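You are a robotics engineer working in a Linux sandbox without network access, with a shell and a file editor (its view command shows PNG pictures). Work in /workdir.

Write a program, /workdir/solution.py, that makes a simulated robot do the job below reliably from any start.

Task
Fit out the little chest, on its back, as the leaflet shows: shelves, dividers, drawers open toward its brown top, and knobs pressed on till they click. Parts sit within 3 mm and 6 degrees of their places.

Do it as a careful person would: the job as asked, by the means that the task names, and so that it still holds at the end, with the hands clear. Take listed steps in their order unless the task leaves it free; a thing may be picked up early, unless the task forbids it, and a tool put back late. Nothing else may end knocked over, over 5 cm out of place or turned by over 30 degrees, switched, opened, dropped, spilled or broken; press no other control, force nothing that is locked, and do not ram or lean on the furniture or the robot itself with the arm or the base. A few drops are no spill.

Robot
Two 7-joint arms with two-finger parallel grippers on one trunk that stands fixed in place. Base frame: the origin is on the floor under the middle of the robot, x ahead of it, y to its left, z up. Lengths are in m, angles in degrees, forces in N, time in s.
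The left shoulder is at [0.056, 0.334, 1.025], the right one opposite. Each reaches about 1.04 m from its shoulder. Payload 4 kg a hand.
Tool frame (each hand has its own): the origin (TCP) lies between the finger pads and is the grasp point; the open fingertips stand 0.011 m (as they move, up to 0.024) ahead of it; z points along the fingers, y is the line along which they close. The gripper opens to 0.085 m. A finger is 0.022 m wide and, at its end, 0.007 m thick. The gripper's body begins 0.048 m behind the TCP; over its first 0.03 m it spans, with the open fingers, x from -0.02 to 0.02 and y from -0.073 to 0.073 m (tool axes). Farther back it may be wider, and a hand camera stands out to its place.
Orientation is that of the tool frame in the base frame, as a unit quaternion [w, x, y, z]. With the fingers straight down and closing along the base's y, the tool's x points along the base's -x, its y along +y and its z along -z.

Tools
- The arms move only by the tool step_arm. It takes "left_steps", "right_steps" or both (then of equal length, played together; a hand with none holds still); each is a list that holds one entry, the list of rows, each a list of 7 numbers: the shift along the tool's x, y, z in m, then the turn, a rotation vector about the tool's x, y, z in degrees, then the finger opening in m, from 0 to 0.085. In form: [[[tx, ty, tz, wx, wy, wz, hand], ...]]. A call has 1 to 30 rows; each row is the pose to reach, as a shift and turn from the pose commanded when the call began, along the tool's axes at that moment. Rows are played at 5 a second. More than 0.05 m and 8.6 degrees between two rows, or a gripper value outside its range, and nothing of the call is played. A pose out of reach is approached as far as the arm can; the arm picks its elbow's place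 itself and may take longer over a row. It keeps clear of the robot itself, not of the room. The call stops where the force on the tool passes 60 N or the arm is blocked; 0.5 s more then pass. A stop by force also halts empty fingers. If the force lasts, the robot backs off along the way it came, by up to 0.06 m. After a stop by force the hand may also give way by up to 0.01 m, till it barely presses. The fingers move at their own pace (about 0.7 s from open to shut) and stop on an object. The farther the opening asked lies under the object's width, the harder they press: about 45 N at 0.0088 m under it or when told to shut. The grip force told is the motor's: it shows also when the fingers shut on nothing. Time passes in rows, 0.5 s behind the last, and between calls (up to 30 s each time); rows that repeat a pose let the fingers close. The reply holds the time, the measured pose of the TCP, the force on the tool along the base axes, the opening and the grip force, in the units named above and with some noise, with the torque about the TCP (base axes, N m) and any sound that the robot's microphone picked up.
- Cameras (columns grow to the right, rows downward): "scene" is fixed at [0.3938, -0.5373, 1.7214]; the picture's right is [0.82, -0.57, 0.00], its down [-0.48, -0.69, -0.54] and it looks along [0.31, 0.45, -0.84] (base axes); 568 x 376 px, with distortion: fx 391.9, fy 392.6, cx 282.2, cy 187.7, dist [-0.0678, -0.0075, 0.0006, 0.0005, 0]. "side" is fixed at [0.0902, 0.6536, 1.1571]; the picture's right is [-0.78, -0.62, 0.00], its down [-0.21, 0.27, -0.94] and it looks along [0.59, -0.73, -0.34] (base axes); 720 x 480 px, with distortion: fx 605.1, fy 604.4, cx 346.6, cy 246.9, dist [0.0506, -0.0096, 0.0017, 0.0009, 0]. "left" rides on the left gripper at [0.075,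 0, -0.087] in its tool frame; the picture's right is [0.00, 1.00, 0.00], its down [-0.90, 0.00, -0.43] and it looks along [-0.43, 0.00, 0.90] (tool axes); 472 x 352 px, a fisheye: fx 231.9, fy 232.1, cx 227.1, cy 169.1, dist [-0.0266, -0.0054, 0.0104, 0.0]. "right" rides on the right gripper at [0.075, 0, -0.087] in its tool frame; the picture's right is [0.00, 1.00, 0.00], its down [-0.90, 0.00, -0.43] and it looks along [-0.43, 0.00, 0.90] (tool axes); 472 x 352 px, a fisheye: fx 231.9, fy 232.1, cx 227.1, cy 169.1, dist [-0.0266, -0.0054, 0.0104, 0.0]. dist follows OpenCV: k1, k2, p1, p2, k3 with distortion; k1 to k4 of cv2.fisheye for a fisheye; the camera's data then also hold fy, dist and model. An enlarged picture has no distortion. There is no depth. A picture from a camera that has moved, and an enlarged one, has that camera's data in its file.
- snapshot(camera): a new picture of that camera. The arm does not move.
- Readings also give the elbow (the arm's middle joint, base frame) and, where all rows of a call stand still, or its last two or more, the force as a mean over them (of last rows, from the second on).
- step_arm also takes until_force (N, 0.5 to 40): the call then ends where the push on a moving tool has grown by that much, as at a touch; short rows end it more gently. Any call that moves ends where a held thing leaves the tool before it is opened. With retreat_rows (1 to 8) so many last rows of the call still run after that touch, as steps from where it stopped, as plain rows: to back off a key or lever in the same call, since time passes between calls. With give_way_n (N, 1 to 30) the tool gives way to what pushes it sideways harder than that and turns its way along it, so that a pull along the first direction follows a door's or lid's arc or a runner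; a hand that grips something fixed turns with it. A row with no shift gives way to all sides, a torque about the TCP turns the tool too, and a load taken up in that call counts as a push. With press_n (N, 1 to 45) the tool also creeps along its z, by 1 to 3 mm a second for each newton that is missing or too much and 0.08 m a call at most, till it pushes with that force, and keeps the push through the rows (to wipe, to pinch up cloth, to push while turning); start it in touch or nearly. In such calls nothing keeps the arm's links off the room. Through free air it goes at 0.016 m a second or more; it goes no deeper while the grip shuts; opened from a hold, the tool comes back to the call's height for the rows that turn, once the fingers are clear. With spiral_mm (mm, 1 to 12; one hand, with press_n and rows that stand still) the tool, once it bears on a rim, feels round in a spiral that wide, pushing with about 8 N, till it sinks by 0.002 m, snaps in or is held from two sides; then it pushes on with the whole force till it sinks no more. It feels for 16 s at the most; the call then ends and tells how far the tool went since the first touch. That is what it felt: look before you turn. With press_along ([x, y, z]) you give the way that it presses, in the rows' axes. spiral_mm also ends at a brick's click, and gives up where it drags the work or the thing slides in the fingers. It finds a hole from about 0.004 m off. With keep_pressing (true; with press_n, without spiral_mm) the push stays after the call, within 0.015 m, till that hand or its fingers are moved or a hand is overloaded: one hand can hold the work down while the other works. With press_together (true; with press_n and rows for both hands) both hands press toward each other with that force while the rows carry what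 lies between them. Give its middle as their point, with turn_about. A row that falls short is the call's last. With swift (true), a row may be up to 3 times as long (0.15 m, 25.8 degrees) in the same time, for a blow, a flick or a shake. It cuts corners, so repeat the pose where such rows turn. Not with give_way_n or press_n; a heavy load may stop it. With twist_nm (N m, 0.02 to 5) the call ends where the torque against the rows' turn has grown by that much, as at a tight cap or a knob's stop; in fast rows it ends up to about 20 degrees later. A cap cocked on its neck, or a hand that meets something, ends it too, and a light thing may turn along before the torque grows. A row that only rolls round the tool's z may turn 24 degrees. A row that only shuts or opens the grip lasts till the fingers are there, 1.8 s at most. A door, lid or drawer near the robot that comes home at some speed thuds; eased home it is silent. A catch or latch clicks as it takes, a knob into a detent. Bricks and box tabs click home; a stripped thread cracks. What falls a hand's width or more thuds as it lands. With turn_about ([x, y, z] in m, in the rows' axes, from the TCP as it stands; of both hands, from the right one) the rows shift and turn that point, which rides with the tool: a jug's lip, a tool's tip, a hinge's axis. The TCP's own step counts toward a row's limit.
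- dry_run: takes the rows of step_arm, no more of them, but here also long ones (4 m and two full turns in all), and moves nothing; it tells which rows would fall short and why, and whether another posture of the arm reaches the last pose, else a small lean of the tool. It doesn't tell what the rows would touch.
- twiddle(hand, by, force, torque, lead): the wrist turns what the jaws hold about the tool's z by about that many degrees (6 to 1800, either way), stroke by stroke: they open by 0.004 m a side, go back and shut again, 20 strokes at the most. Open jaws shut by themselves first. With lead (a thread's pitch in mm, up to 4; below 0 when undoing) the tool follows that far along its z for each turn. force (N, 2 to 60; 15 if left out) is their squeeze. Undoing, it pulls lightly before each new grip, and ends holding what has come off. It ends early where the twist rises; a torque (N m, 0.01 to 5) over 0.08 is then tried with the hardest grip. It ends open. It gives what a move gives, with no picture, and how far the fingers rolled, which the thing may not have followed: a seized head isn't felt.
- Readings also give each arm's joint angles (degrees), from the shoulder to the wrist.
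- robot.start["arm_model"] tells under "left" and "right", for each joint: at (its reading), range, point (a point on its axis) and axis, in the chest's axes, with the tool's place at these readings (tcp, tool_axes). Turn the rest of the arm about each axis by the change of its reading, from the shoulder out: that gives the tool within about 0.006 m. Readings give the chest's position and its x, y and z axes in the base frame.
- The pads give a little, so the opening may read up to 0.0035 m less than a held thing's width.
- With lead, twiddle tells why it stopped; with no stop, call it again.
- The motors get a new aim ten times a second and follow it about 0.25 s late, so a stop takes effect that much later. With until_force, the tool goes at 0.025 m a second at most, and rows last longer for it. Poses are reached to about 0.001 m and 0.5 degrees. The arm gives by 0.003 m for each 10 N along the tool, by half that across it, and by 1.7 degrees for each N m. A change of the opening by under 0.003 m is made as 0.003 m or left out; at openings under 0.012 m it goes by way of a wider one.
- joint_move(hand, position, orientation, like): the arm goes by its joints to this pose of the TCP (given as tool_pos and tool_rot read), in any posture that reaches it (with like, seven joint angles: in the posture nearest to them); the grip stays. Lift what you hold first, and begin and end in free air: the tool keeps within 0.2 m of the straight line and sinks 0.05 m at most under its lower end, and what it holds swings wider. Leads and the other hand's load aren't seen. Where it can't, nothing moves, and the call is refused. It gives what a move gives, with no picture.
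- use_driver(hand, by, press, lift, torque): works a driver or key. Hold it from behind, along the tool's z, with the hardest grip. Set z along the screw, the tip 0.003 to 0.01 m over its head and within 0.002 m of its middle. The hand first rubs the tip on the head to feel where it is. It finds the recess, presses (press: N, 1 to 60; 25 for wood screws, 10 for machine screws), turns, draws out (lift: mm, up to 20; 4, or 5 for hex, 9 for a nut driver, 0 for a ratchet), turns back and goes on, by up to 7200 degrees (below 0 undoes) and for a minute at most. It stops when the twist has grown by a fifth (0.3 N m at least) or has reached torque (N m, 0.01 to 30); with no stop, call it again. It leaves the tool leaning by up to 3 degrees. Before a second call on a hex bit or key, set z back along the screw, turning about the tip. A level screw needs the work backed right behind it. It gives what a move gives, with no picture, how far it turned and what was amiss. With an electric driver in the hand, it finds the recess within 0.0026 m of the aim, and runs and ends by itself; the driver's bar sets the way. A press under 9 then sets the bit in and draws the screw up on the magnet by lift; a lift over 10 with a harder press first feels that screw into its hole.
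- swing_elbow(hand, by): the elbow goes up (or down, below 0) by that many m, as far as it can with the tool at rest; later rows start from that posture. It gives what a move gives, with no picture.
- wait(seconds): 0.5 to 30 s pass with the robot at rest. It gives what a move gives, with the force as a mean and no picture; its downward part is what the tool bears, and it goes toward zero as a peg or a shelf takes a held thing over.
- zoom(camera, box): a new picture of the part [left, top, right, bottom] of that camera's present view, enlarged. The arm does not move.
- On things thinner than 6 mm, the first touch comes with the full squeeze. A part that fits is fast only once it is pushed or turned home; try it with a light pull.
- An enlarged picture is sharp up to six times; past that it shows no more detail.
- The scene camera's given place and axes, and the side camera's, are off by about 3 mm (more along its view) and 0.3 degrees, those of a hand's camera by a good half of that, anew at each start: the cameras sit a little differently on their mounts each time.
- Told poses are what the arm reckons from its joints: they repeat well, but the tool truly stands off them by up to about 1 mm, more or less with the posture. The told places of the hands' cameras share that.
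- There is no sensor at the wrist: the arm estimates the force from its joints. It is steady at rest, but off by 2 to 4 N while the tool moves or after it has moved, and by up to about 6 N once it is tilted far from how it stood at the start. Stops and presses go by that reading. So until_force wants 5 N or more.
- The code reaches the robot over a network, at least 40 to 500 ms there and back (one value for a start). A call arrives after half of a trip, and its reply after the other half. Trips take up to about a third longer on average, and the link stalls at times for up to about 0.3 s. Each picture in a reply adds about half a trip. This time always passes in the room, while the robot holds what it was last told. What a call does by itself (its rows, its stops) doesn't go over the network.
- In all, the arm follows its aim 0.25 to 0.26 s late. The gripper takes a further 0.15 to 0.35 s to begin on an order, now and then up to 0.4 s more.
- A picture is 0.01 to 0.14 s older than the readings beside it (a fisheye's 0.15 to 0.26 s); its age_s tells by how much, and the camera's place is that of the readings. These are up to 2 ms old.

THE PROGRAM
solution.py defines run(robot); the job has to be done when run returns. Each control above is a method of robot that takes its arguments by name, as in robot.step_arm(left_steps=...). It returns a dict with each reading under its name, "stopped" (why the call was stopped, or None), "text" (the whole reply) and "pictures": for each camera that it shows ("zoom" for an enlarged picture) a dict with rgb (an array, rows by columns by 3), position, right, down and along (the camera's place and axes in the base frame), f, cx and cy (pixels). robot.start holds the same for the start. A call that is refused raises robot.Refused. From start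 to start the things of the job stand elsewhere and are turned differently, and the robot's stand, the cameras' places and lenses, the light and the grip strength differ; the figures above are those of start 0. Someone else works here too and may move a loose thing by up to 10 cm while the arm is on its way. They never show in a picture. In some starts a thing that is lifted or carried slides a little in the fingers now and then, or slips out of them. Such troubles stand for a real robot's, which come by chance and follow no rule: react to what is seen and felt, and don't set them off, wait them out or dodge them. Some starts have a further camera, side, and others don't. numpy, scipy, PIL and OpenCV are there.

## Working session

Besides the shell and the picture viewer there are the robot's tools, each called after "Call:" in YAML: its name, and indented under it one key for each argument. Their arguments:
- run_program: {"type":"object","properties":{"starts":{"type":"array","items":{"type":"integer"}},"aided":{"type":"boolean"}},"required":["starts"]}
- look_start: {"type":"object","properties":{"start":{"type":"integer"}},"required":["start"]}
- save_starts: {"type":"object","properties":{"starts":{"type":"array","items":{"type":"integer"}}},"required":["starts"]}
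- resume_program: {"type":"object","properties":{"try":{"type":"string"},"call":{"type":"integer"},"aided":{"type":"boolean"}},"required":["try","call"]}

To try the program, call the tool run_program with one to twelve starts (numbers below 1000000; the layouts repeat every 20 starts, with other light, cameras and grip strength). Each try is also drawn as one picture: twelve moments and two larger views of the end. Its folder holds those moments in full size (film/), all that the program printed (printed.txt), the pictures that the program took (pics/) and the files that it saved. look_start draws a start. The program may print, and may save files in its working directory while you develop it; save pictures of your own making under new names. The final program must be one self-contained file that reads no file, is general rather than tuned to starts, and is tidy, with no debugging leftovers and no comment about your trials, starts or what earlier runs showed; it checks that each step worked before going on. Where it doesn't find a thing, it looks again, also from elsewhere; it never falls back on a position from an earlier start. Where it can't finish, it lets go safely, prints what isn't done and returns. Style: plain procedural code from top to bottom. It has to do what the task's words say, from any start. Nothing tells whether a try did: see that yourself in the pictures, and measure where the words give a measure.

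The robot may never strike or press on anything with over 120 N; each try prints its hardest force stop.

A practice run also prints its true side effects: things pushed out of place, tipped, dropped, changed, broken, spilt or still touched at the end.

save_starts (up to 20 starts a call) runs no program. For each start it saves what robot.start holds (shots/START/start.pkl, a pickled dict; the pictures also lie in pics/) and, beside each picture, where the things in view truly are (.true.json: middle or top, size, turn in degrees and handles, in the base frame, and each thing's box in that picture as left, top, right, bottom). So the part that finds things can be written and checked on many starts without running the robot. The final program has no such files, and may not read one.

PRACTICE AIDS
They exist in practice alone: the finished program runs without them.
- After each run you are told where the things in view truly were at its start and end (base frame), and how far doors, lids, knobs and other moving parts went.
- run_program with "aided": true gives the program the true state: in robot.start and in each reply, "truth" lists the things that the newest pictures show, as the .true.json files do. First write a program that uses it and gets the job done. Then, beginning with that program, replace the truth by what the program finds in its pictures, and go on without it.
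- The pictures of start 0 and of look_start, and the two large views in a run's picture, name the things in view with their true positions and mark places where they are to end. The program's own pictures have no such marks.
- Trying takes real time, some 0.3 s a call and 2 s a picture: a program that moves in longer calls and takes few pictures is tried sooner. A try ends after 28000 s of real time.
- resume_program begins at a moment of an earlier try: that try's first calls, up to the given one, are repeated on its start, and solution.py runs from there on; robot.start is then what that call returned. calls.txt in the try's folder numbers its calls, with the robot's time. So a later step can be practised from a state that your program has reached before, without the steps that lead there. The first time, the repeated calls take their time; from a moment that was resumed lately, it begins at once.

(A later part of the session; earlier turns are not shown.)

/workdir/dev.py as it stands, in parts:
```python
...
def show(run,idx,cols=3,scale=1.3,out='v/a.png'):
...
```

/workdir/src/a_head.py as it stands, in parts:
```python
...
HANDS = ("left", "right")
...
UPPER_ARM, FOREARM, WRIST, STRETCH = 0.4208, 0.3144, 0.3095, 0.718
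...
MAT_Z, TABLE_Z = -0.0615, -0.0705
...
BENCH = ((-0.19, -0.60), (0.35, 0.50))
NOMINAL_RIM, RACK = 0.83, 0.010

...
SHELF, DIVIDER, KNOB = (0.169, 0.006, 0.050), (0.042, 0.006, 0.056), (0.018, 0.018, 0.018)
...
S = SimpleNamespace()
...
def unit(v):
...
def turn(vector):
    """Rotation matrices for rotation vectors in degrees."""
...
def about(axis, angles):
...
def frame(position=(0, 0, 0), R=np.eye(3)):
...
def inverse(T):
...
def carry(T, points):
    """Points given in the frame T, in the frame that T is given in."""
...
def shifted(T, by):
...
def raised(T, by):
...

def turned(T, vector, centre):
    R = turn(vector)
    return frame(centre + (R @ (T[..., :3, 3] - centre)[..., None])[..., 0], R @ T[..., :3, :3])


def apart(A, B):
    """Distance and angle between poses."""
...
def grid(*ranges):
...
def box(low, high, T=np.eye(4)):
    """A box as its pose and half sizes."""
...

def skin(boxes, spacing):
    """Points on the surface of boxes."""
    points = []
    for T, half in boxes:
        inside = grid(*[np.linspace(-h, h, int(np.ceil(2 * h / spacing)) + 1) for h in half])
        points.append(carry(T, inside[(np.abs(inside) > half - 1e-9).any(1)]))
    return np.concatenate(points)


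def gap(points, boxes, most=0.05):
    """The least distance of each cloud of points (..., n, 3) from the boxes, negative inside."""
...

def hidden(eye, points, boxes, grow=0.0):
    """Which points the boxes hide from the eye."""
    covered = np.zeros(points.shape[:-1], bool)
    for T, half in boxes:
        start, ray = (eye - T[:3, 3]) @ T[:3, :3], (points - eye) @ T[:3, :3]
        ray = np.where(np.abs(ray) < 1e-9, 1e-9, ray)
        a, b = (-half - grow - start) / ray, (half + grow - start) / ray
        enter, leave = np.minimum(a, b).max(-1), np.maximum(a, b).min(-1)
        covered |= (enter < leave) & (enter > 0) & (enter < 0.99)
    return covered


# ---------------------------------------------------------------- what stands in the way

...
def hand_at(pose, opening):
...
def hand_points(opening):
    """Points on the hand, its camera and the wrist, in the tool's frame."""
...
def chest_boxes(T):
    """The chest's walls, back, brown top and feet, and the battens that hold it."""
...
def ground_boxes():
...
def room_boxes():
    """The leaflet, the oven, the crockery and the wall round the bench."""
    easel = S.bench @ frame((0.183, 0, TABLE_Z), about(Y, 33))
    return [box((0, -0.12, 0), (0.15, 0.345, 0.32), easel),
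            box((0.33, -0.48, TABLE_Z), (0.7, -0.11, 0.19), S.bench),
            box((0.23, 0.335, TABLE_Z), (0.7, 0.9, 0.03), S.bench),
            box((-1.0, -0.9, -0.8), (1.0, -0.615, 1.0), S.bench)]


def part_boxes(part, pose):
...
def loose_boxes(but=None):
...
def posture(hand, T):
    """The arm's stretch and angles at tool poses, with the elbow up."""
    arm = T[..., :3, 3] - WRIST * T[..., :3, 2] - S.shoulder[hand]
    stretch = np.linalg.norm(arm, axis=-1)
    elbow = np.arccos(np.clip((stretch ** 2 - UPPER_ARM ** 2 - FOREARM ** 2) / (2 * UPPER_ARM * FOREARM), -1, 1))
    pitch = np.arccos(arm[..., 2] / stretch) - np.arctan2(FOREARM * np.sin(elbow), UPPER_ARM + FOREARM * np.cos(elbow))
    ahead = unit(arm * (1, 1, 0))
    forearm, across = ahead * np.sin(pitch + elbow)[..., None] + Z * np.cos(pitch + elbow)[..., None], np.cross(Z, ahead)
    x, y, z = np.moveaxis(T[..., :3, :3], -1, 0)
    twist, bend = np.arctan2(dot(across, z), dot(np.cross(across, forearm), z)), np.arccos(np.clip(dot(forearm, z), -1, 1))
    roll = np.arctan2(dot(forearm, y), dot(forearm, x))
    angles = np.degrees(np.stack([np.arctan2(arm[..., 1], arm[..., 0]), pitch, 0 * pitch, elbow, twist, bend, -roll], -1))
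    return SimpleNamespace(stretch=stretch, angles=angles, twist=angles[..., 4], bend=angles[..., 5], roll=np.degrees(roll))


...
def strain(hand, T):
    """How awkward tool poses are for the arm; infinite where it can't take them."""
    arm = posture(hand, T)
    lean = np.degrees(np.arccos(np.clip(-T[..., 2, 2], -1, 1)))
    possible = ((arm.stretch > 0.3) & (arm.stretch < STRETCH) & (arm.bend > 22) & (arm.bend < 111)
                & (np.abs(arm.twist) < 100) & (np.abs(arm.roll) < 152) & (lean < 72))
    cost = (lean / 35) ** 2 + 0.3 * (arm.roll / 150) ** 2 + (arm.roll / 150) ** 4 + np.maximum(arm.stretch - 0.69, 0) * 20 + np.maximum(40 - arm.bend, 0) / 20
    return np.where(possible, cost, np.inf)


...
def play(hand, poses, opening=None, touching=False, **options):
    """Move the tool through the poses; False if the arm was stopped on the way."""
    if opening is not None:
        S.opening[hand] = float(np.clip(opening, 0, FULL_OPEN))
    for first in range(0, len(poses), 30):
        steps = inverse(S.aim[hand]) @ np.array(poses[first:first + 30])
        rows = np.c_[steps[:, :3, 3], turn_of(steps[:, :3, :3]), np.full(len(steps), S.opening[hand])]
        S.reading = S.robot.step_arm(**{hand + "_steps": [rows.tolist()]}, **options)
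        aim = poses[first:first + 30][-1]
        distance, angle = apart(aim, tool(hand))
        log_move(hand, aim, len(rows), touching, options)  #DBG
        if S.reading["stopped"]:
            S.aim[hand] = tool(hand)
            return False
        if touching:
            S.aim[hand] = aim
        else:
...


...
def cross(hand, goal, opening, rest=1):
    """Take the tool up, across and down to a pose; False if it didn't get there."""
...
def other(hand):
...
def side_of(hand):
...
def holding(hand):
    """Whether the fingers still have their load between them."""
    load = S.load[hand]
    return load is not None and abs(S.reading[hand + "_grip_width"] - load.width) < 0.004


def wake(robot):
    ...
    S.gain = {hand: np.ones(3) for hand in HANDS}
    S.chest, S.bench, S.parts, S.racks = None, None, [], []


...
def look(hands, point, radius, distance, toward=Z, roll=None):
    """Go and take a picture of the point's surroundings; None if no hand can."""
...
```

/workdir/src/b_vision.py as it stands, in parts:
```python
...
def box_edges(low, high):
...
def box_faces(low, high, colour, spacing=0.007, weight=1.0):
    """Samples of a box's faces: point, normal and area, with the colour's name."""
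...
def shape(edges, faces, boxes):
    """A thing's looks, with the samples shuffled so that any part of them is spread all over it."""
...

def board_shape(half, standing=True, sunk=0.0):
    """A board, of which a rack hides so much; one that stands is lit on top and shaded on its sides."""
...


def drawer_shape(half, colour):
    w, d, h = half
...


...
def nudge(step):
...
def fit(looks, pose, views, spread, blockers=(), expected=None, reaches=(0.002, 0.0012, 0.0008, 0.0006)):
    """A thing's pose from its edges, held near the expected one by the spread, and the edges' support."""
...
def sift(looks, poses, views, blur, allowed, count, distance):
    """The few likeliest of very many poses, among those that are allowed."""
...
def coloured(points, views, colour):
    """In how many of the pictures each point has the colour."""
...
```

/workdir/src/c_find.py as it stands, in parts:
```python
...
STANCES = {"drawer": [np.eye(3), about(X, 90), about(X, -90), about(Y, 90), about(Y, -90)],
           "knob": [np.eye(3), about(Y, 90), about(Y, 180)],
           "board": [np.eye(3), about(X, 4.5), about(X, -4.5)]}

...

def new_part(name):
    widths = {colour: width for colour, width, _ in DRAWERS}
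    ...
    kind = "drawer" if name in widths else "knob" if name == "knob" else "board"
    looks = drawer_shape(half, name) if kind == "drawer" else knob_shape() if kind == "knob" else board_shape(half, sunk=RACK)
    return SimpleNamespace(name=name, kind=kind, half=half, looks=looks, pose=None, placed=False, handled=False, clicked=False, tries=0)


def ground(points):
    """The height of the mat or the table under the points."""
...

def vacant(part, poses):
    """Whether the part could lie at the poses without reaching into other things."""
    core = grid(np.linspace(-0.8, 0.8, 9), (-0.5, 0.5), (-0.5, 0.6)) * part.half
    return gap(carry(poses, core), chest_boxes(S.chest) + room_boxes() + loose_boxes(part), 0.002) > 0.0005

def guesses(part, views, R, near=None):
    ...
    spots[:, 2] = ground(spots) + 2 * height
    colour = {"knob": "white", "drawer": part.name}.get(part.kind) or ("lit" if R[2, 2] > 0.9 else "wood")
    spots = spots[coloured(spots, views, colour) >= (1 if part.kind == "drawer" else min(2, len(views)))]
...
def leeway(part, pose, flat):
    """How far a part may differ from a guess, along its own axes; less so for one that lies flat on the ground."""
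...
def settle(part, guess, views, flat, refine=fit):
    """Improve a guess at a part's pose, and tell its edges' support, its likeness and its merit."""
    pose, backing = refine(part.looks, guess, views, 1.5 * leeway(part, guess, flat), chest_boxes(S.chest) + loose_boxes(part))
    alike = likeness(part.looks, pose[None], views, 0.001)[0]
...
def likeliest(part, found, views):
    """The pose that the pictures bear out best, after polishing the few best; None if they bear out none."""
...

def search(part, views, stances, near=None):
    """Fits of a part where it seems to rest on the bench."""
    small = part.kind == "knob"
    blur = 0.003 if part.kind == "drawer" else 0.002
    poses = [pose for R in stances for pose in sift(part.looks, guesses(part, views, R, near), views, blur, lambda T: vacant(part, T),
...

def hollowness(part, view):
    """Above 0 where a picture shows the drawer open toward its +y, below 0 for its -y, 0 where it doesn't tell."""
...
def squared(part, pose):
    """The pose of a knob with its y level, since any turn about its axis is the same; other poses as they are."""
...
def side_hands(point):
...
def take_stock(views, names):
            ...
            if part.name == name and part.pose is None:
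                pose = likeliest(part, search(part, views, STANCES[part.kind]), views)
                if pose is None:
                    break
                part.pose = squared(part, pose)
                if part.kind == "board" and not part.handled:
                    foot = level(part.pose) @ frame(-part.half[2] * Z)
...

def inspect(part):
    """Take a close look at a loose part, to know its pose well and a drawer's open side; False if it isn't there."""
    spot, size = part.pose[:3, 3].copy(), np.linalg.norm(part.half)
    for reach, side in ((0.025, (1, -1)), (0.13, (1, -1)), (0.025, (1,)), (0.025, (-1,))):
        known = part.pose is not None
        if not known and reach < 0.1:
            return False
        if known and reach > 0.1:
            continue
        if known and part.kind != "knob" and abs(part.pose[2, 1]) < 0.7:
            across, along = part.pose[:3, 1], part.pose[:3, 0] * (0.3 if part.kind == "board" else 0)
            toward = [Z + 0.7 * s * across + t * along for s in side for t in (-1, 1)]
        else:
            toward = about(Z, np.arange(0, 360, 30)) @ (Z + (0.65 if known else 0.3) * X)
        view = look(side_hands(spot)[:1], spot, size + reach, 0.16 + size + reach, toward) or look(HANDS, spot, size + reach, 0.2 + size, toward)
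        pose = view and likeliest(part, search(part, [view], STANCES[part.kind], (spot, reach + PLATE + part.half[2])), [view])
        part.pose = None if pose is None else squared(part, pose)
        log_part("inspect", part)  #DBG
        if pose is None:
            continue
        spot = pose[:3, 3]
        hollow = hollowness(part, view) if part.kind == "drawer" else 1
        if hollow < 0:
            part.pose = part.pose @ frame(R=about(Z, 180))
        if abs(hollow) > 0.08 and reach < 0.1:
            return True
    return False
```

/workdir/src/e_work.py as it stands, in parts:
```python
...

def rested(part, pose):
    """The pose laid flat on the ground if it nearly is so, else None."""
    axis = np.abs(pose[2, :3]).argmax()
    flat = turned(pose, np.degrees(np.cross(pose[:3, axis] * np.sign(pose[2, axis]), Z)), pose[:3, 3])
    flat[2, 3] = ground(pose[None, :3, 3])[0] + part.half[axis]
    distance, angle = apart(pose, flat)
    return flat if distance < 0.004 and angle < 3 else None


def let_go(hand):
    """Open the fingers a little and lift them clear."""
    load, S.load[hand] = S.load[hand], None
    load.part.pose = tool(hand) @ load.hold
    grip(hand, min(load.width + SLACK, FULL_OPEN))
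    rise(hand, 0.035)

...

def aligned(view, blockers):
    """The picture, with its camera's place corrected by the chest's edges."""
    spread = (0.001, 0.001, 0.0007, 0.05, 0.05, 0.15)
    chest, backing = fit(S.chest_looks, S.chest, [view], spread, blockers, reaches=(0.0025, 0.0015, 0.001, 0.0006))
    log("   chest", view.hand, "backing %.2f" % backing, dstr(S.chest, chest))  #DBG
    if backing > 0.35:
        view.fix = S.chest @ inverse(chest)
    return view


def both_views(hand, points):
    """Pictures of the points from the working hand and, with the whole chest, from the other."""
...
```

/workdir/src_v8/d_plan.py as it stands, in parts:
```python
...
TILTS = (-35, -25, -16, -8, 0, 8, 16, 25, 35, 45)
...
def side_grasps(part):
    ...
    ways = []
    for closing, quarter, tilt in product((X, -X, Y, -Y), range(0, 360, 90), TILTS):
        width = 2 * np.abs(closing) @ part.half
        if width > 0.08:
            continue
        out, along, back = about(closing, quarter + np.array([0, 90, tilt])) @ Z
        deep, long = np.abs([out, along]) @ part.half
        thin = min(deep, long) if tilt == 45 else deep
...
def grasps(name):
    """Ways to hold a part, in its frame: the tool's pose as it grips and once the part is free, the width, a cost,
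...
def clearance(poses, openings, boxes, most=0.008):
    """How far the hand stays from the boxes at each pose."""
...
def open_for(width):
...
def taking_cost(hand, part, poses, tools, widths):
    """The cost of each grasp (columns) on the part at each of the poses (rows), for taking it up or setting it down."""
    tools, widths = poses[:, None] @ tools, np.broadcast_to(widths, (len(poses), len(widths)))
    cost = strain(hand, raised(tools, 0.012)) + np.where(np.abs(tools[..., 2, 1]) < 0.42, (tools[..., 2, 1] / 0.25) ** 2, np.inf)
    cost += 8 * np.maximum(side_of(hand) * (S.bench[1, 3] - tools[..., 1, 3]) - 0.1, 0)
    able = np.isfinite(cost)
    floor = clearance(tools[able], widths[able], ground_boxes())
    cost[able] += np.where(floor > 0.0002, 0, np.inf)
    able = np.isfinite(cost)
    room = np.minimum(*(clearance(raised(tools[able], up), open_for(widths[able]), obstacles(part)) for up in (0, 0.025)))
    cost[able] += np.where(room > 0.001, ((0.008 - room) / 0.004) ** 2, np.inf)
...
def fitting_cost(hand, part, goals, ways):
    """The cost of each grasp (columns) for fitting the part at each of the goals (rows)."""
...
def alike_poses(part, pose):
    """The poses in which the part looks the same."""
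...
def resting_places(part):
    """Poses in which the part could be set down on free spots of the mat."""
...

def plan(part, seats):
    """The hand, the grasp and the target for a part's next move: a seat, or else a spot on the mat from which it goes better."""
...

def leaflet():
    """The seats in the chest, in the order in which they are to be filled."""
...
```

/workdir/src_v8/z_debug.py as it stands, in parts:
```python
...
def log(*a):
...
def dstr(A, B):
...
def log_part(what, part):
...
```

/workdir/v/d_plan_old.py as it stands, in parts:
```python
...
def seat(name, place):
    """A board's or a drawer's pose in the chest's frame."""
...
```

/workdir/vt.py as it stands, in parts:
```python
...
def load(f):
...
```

```bash
cd /workdir && cp -r src src_v9 && python3 - <<'E'
p='/workdir/src/a_head.py'; s=open(p).read()
def rep(a,b,n=1):
    global s
    assert s.count(a)>=1,a
    s=s.replace(a,b) if n==0 else s.replace(a,b,n)
rep('''def skin(boxes, spacing):
    """Points on the surface of boxes."""''','''def skin(boxes, spacing, faces=1):
    """Points on the surface of boxes, or only on their edges, where two faces meet."""''')
rep("inside[(np.abs(inside) > half - 1e-9).any(1)]","inside[(np.abs(inside) > half - 1e-9).sum(1) >= faces]")
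old=s[s.index("def hidden(eye"):s.index("# ---------------------------------------------------------------- what stands in the way")]
rep(old,'''def free_share(eye, points, boxes, grow=0.0):
    """The share of the way from the eye to each point that lies before the first box."""
    share = np.ones(points.shape[:-1])
    for T, half in boxes:
        start, ray = (eye - T[:3, 3]) @ T[:3, :3], (points - eye) @ T[:3, :3]
        ray = np.where(np.abs(ray) < 1e-9, 1e-9, ray)
        a, b = (-half - grow - start) / ray, (half + grow - start) / ray
        enter, leave = np.minimum(a, b).max(-1), np.maximum(a, b).min(-1)
        share = np.where((enter < leave) & (enter > 0), np.minimum(share, enter), share)
    return share


def hidden(eye, points, boxes, grow=0.0):
    return free_share(eye, points, boxes, grow) < 0.99


''')
rep("NOMINAL_RIM, RACK = 0.83, 0.010","NOMINAL_RIM, RACK, ROOM_WALL = 0.83, 0.010, -0.615")
rep("(1.0, -0.615, 1.0)","(1.0, ROOM_WALL, 1.0)")
rep('''    return SimpleNamespace(stretch=stretch, angles=angles, twist=angles[..., 4], bend=angles[..., 5], roll=np.degrees(roll))''',
'''    return SimpleNamespace(stretch=stretch, angles=angles, twist=angles[..., 4], bend=angles[..., 5], roll=np.degrees(roll),
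                           elbow_y=S.shoulder[hand][1] + UPPER_ARM * np.sin(pitch) * ahead[..., 1])''')
rep('''    possible = ((arm.stretch > 0.3) & (arm.stretch < STRETCH) & (arm.bend > 22) & (arm.bend < 111)
''','''    wall = ROOM_WALL + (0 if S.bench is None else S.bench[1, 3])
    possible = ((arm.stretch > 0.3) & (arm.stretch < STRETCH) & (arm.bend > 22) & (arm.bend < 111) & (arm.elbow_y > wall + 0.09)
''')
rep('''        aim = poses[first:first + 30][-1]
''','''        S.clicks += any(sound in S.reading["text"] for sound in ("snap", "click"))
        aim = poses[first:first + 30][-1]
''')
rep('''    load = S.load[hand]
    return load is not None and abs(S.reading[hand + "_grip_width"] - load.width) < 0.004''','''    return S.load[hand] is not None and S.reading[hand + "_grip_width"] > 0.002''')
rep("    S.chest, S.bench, S.parts, S.racks = None, None, [], []","    S.chest, S.bench, S.parts, S.racks, S.clicks, S.rounds = None, None, [], [], 0, 0")
rep('''def turned(T, vector, centre):''','''def withdrawn(T, by):
    """Tool poses moved up as steeply as they can be without a shift along the fingers' closing."""
    return shifted(T, by * unit(Z - T[..., :3, 1] * T[..., 2:3, 1]))


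def turned(T, vector, centre):''')
open(p,'w').write(s)

p='/workdir/src/b_vision.py'; s=open(p).read()
old=s[s.index("def board_shape("):s.index("def drawer_shape(")]
rep(old,'''def board_shape(half, racked):
    """A board; one in its rack is sunk in it, lit on top and shaded on its sides."""
    low = racked * RACK * Z - half
    faces = box_faces(low, half, "shaded" if racked else "wood", 0.008)
    if racked:
        faces = [face for face in faces if face[0][5] == 0] + [face for face in box_faces(low, half, "lit", 0.003, 5) if face[0][5] > 0]
    return shape(box_edges(low, half), faces, [(np.eye(4), half)])


''')
open(p,'w').write(s)

p='/workdir/src/c_find.py'; s=open(p).read()
rep('''           "board": [np.eye(3), about(X, 4.5), about(X, -4.5)]}''','''           "board": [np.eye(3), about(X, 90), about(Y, 90)]}
IN_RACK = [np.eye(3), about(X, 4.5), about(X, -4.5)]''')
rep('''board_shape(half, sunk=RACK)
    return SimpleNamespace(name=name, kind=kind, half=half, looks=looks, pose=None, placed=False, handled=False, clicked=False, tries=0)
''','''board_shape(half, True)
    return SimpleNamespace(name=name, kind=kind, half=half, looks=looks, colour={"board": "wood", "knob": "white"}.get(kind, name),
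                           pose=None, spot=None, racked=kind == "board", adrift=False, placed=False, tries=0)


def unrack(part):
    if part.racked:
        part.racked, part.looks = False, board_shape(part.half, False)
''')
rep('''def vacant(part, poses):''','''def rested(part, pose):
    """The pose laid flat on the ground if it nearly is so, else None."""
    axis = np.abs(pose[2, :3]).argmax()
    flat = turned(pose, np.degrees(np.cross(pose[:3, axis] * np.sign(pose[2, axis]), Z)), pose[:3, 3])
    flat[2, 3] = ground(pose[None, :3, 3])[0] + part.half[axis]
    distance, angle = apart(pose, flat)
    return flat if distance < (0.006 if part.racked else 0.003) and angle < 3 else None


def around(part):
    """The things that may hide a part or lie under it."""
    return chest_boxes(S.chest) + loose_boxes(part) + ([] if part.racked else S.racks)


def vacant(part, poses):''')
rep("chest_boxes(S.chest) + room_boxes() + loose_boxes(part), 0.002) > 0.0005","around(part) + room_boxes(), 0.002) > 0.0005")
rep('''    colour = {"knob": "white", "drawer": part.name}.get(part.kind) or ("lit" if R[2, 2] > 0.9 else "wood")''','''    colour = "lit" if part.racked else part.colour''')
rep("1.5 * leeway(part, guess, flat), chest_boxes(S.chest) + loose_boxes(part))","1.5 * leeway(part, guess, flat), around(part))")
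rep("def search(part, views, stances, near=None):","def search(part, views, near=None):")
rep('''    small = part.kind == "knob"
    blur =''','''    small, stances = part.kind == "knob", IN_RACK if part.racked else STANCES[part.kind]
    blur =''')
rep("search(part, views, STANCES[part.kind])","search(part, views)")
rep('part.kind == "board" and not part.handled:','part.racked:')
rep('''def hollowness(part, view):''','''def dropped(part, poses, relief):
    """The poses raised or lowered till the part touches what lies under it."""
    outline = skin([(T, half - 0.002) for T, half in part_boxes(part, np.eye(4))], 0.005, 2)
    lifts = []
    for chunk in np.array_split(poses, 1 + len(poses) // 2000):
        points = carry(chunk, outline)
        cells = np.clip(np.rint((points[..., :2] - relief.corner) / relief.cell).astype(int), 0, len(relief.heights) - 1)
        lifts.append((relief.heights[cells[..., 0], cells[..., 1]] - points[..., 2]).max(1) + 0.002)
    return raised(poses, np.concatenate(lifts))


def rummage(part, views, spot, reach):
    """Fits of a part where it seems to have fallen on or against other things, from random drops that are bred further."""
    random, size, count = np.random.default_rng(S.rounds), np.linalg.norm(part.half), 200000
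    steps = np.arange(-reach - 2 * size, reach + 2 * size, 0.002)
    floor = grid(spot[0] + steps, spot[1] + steps, [0])
    floor[:, 2] = ground(floor)
    heights = floor[:, 2] + 0.2 * (1 - free_share(floor + 0.2 * Z, floor, around(part)))
    relief = SimpleNamespace(corner=floor[0, :2], cell=0.002, heights=heights.reshape(len(steps), -1))
    steps = np.arange(-reach, reach, 0.003)
    points = grid(spot[0] + steps, spot[1] + steps, S.bench[2, 3] + np.arange(TABLE_Z, 0.02 + 2 * size, 0.003))
    points = points[coloured(points, views, part.colour) >= 2]
    if not len(points):
        return []
    points = random.choice(points, count)
    marks = random.choice(part.looks.face[part.looks.names[part.looks.colour] == part.colour], count)
    yaws, rolls = (np.where(random.random(count) < share, 90 * random.integers(4, size=count), random.uniform(0, 360, count)) for share in (0.2, 0.5))
    R = S.bench[:3, :3] @ about(Z, yaws) @ about(X, rolls) @ random.choice(Rotation.create_group("O").as_matrix(), count)
    thrown = frame(points - (R @ marks[..., None])[..., 0], R)
    poses = dropped(part, thrown, relief)
    poses = poses[apart(poses, thrown)[0] < 0.008]
    spread = np.repeat((0.004, np.degrees(0.006 / max(size, 0.025))), 3)
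    for scale in (1, 0.7, 0.5, 0.35):
        kept = sift(part.looks, poses, views, scale * min(0.004, size / 6), lambda T: vacant(part, T), 30, 0.004)
        if not kept:
            return []
        poses = dropped(part, (np.array(kept)[:, None] @ nudge(scale * spread * random.normal(size=(120, 6)))).reshape(-1, 4, 4), relief)
    return [settle(part, pose, views, False) for pose in kept]


def hollowness(part, view):''')
old=s[s.index("def inspect(part):"):]
rep(old,'''def inspect(part):
    """Take a close look at a part on the bench, to know its pose well and a drawer's open side; False if it isn't there."""
    size = np.linalg.norm(part.half)
    for sides in ((1, -1), (1,), (-1,)):
        spot = part.pose[:3, 3]
        if part.kind != "knob" and abs(part.pose[2, 1]) < 0.7:
            across, along = part.pose[:3, 1], part.pose[:3, 0] * (0.3 if part.kind == "board" else 0)
            toward = [Z + 0.7 * s * across + t * along for s in sides for t in (-1, 1)]
        else:
            toward = about(Z, np.arange(0, 360, 30)) @ (Z + 0.65 * X)
        view = look(side_hands(spot)[:1], spot, size + 0.025, 0.185 + size, toward) or look(HANDS, spot, size + 0.025, 0.2 + size, toward)
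        pose = view and likeliest(part, search(part, [view], (spot, 0.035 + part.half[2])), [view])
        part.pose = None if pose is None else squared(part, pose)
        log_part("inspect", part)  #DBG
        if pose is None:
            return False
        part.spot = pose[:3, 3]
        hollow = hollowness(part, view) if part.kind == "drawer" else 1
        if hollow < 0:
            part.pose = part.pose @ frame(R=about(Z, 180))
        if abs(hollow) > 0.08:
            return True
    part.adrift = True
    return True


def hunt(part, spot, reach):
    """Look from three sides for a part within that reach of a spot, however it lies; False if it doesn't show."""
    unrack(part)
    S.rounds += 1
    radius = reach + np.linalg.norm(part.half)
    ways = about(Z, np.array([-80, 0, 80]) + 25 * (S.rounds % 3 - 1)) @ (Z - 0.45 * X)
    views = [aligned(view, loose_boxes(part)) for way in ways if (view := look(side_hands(spot), spot, radius, 0.18 + radius, way))]
    pose = likeliest(part, search(part, views, (spot, radius)) + rummage(part, views, spot, radius), views) if views else None
    part.pose = None if pose is None else squared(part, pose)
    part.adrift = pose is not None and rested(part, part.pose) is None
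    log_part("hunt %.3f %s %s" % (reach, np.round(spot, 3).tolist(), part.adrift), part)  #DBG
    return pose is not None


def locate(part):
    """Make sure of a loose part's pose, and look round for it if it has fallen or been moved; False if it doesn't show."""
    for reach in (0, 0.1, 0.2, 0.1):
        if reach:
            hunt(part, part.spot, reach)
        if part.pose is not None and (hunt(part, part.pose[:3, 3], 0.015) if part.adrift else inspect(part)):
            part.spot = part.pose[:3, 3]
            return True
    part.spot = None
    return False
''')
rep('''                part.pose = squared(part, pose)
                if part.racked''','''                part.pose, part.spot, part.adrift = squared(part, pose), pose[:3, 3], False
                if part.racked''')
rep('''def new_part(name):''','''def aligned(view, blockers):
    """The picture, with its camera's place corrected by the chest's edges."""
    spread = (0.001, 0.001, 0.0007, 0.05, 0.05, 0.15)
    chest, backing = fit(S.chest_looks, S.chest, [view], spread, blockers, reaches=(0.0025, 0.0015, 0.001, 0.0006))
    log("   chest", view.hand, "backing %.2f" % backing, dstr(S.chest, chest))  #DBG
    if backing > 0.35:
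        view.fix = S.chest @ inverse(chest)
    return view


def new_part(name):''')
open(p,'w').write(s)

p='/workdir/src/d_plan.py'; s=open(p).read()
rep('''    for closing, quarter, tilt in product((X, -X, Y, -Y), range(0, 360, 90), TILTS):
        width = 2 * np.abs(closing) @ part.half
        if width > 0.08:
            continue
        out, along, back = about(closing, quarter + np.array([0, 90, tilt])) @ Z
''','''    for closing, quarter, tilt in product((X, -X, Y, -Y, Z, -Z), range(0, 360, 90), TILTS):
        width = 2 * np.abs(closing) @ part.half
        if width > 0.08 or closing[2] and part.kind == "drawer":
            continue
        out, along, back = about(closing, quarter + np.array([0, 90, tilt])) @ (X if closing[2] else Z)
''')
rep('''    cost = strain(hand, raised(tools, 0.012)) + np.where(np.abs(tools[..., 2, 1]) < 0.42, (tools[..., 2, 1] / 0.25) ** 2, np.inf)
''','''    cost = strain(hand, raised(tools, 0.012)) + np.where(np.abs(tools[..., 2, 1]) < 0.85, 4 * np.abs(tools[..., 2, 1]), np.inf)
''')
rep('''    floor = clearance(tools[able], widths[able], ground_boxes())
''','''    floor = np.minimum(*(clearance(tools[able], opening, ground_boxes()) for opening in (widths[able], open_for(widths[able]))))
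''')
rep("clearance(raised(tools[able], up), open_for","clearance(withdrawn(tools[able], up), open_for")
old=s[s.index("def plan(part, seats):"):s.index("def leaflet():")]
rep(old,'''def meeting(hand, grasp, width, ways, ending):
    """For a board that one hand has in a grasp: a cost, the grasp in which the other hand can take it over, and its pose for that."""
    taker, opening = other(hand), open_for(SHELF[1])
    angles = np.degrees(np.arccos(np.clip(ways.carrying[:, :3, 2] @ grasp[:3, 2], -1, 1)))
    cost = np.where((angles > 60) & (angles < 120), ending.min(0) + ways.cost, np.inf)
    for way in np.argsort(cost)[:min(np.isfinite(cost).sum(), 40)]:
        second = ways.carrying[way]
        room = min(gap(carry(second, hand_points(opening)), hand_at(grasp, open_for(width))),
                   gap(carry(grasp, hand_points(open_for(width))), hand_at(second, opening)))
        z, y = -unit(grasp[:3, 2] + second[:3, 2]), side_of(hand) * unit(second[:3, 2] - grasp[:3, 2])
        poses = frame(S.chest[:3, 3] + (-0.03, 0, 0.16), turn(grid([0], (-15, 0, 15), (-30, -15, 0, 15, 30))) @ np.array([np.cross(y, z), y, z]))
        effort = strain(hand, poses @ grasp) + np.maximum(strain(taker, poses @ second), strain(taker, poses @ second @ frame(-0.08 * Z)))
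        if room > 0.012 and np.isfinite(effort.min()):
            return cost[way] + effort.min(), way, poses[effort.argmin()]
    return np.inf, None, None


def plan(part, seats):
    """The hand, the grasp and the target for a part's next move: a seat, or else the other hand or a spot on the mat."""
    ways, sources = grasps(part.name), alike_poses(part, part.pose)
    if part.kind == "board" and not part.racked:
        sources = np.r_[sources, sources @ frame(R=about(X, 180))]
    goals = np.concatenate([alike_poses(part, seat.pose) for seat in seats])
    take = {hand: taking_cost(hand, part, sources, ways.gripping, ways.width) + ways.cost for hand in HANDS}
    ending = {hand: fitting_cost(hand, part, goals, ways) for hand in HANDS}

    def job(hand, way, target, seat=None, passing=None):
        return SimpleNamespace(hand=hand, source=sources[take[hand][:, way].argmin()], gripping=ways.gripping[way], carrying=ways.carrying[way],
                               width=ways.width[way], target=target, seat=seat, passing=passing)

    def cheapest(costs):
        totals = np.array([take[hand].min(0) + costs[hand] for hand in HANDS])
        h, target, way = np.unravel_index(totals.argmin(), totals.shape)
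        return totals.min(), HANDS[h], way, target

    def seat_of(goal):
        return goals[goal], seats[goal * len(seats) // len(goals)]

    cost, hand, way, goal = cheapest(ending)
    options = [] if part.adrift and part.kind == "drawer" else [(cost, job(hand, way, *seat_of(goal)))]
    if options and cost < 12:
        return options[0][1]
    for hand in HANDS if part.kind == "board" else ():
        first = take[hand].min(0)
        for way in np.argsort(first)[:min(np.isfinite(first).sum(), 12)]:
            cost, second, pose = meeting(hand, ways.carrying[way], ways.width[way], ways, ending[other(hand)])
            if pose is not None:
                passing = SimpleNamespace(pose=pose, grasp=ways.carrying[second], width=ways.width[second])
                options.append((first[way] + cost, job(hand, way, *seat_of(ending[other(hand)][:, second].argmin()), passing)))
    places = resting_places(part)
    there = {hand: taking_cost(hand, part, places, ways.carrying, ways.width) for hand in HANDS}
    onward = ending
    for _ in range(3):
        rest = np.min([(there[hand] + ways.cost + onward[hand].min(0)).min(1) for hand in HANDS], 0)
        staging = {hand: there[hand] + rest[:, None] + 5 for hand in HANDS}
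        onward = {hand: np.r_[ending[hand], staging[hand]] for hand in HANDS}
    cost, hand, way, place = cheapest(staging)
    cost, best = min(options + [(cost, job(hand, way, places[place]))], key=lambda option: option[0])
    return best if np.isfinite(cost) else None


''')
open(p,'w').write(s)
E
```

```text
(no output)
```

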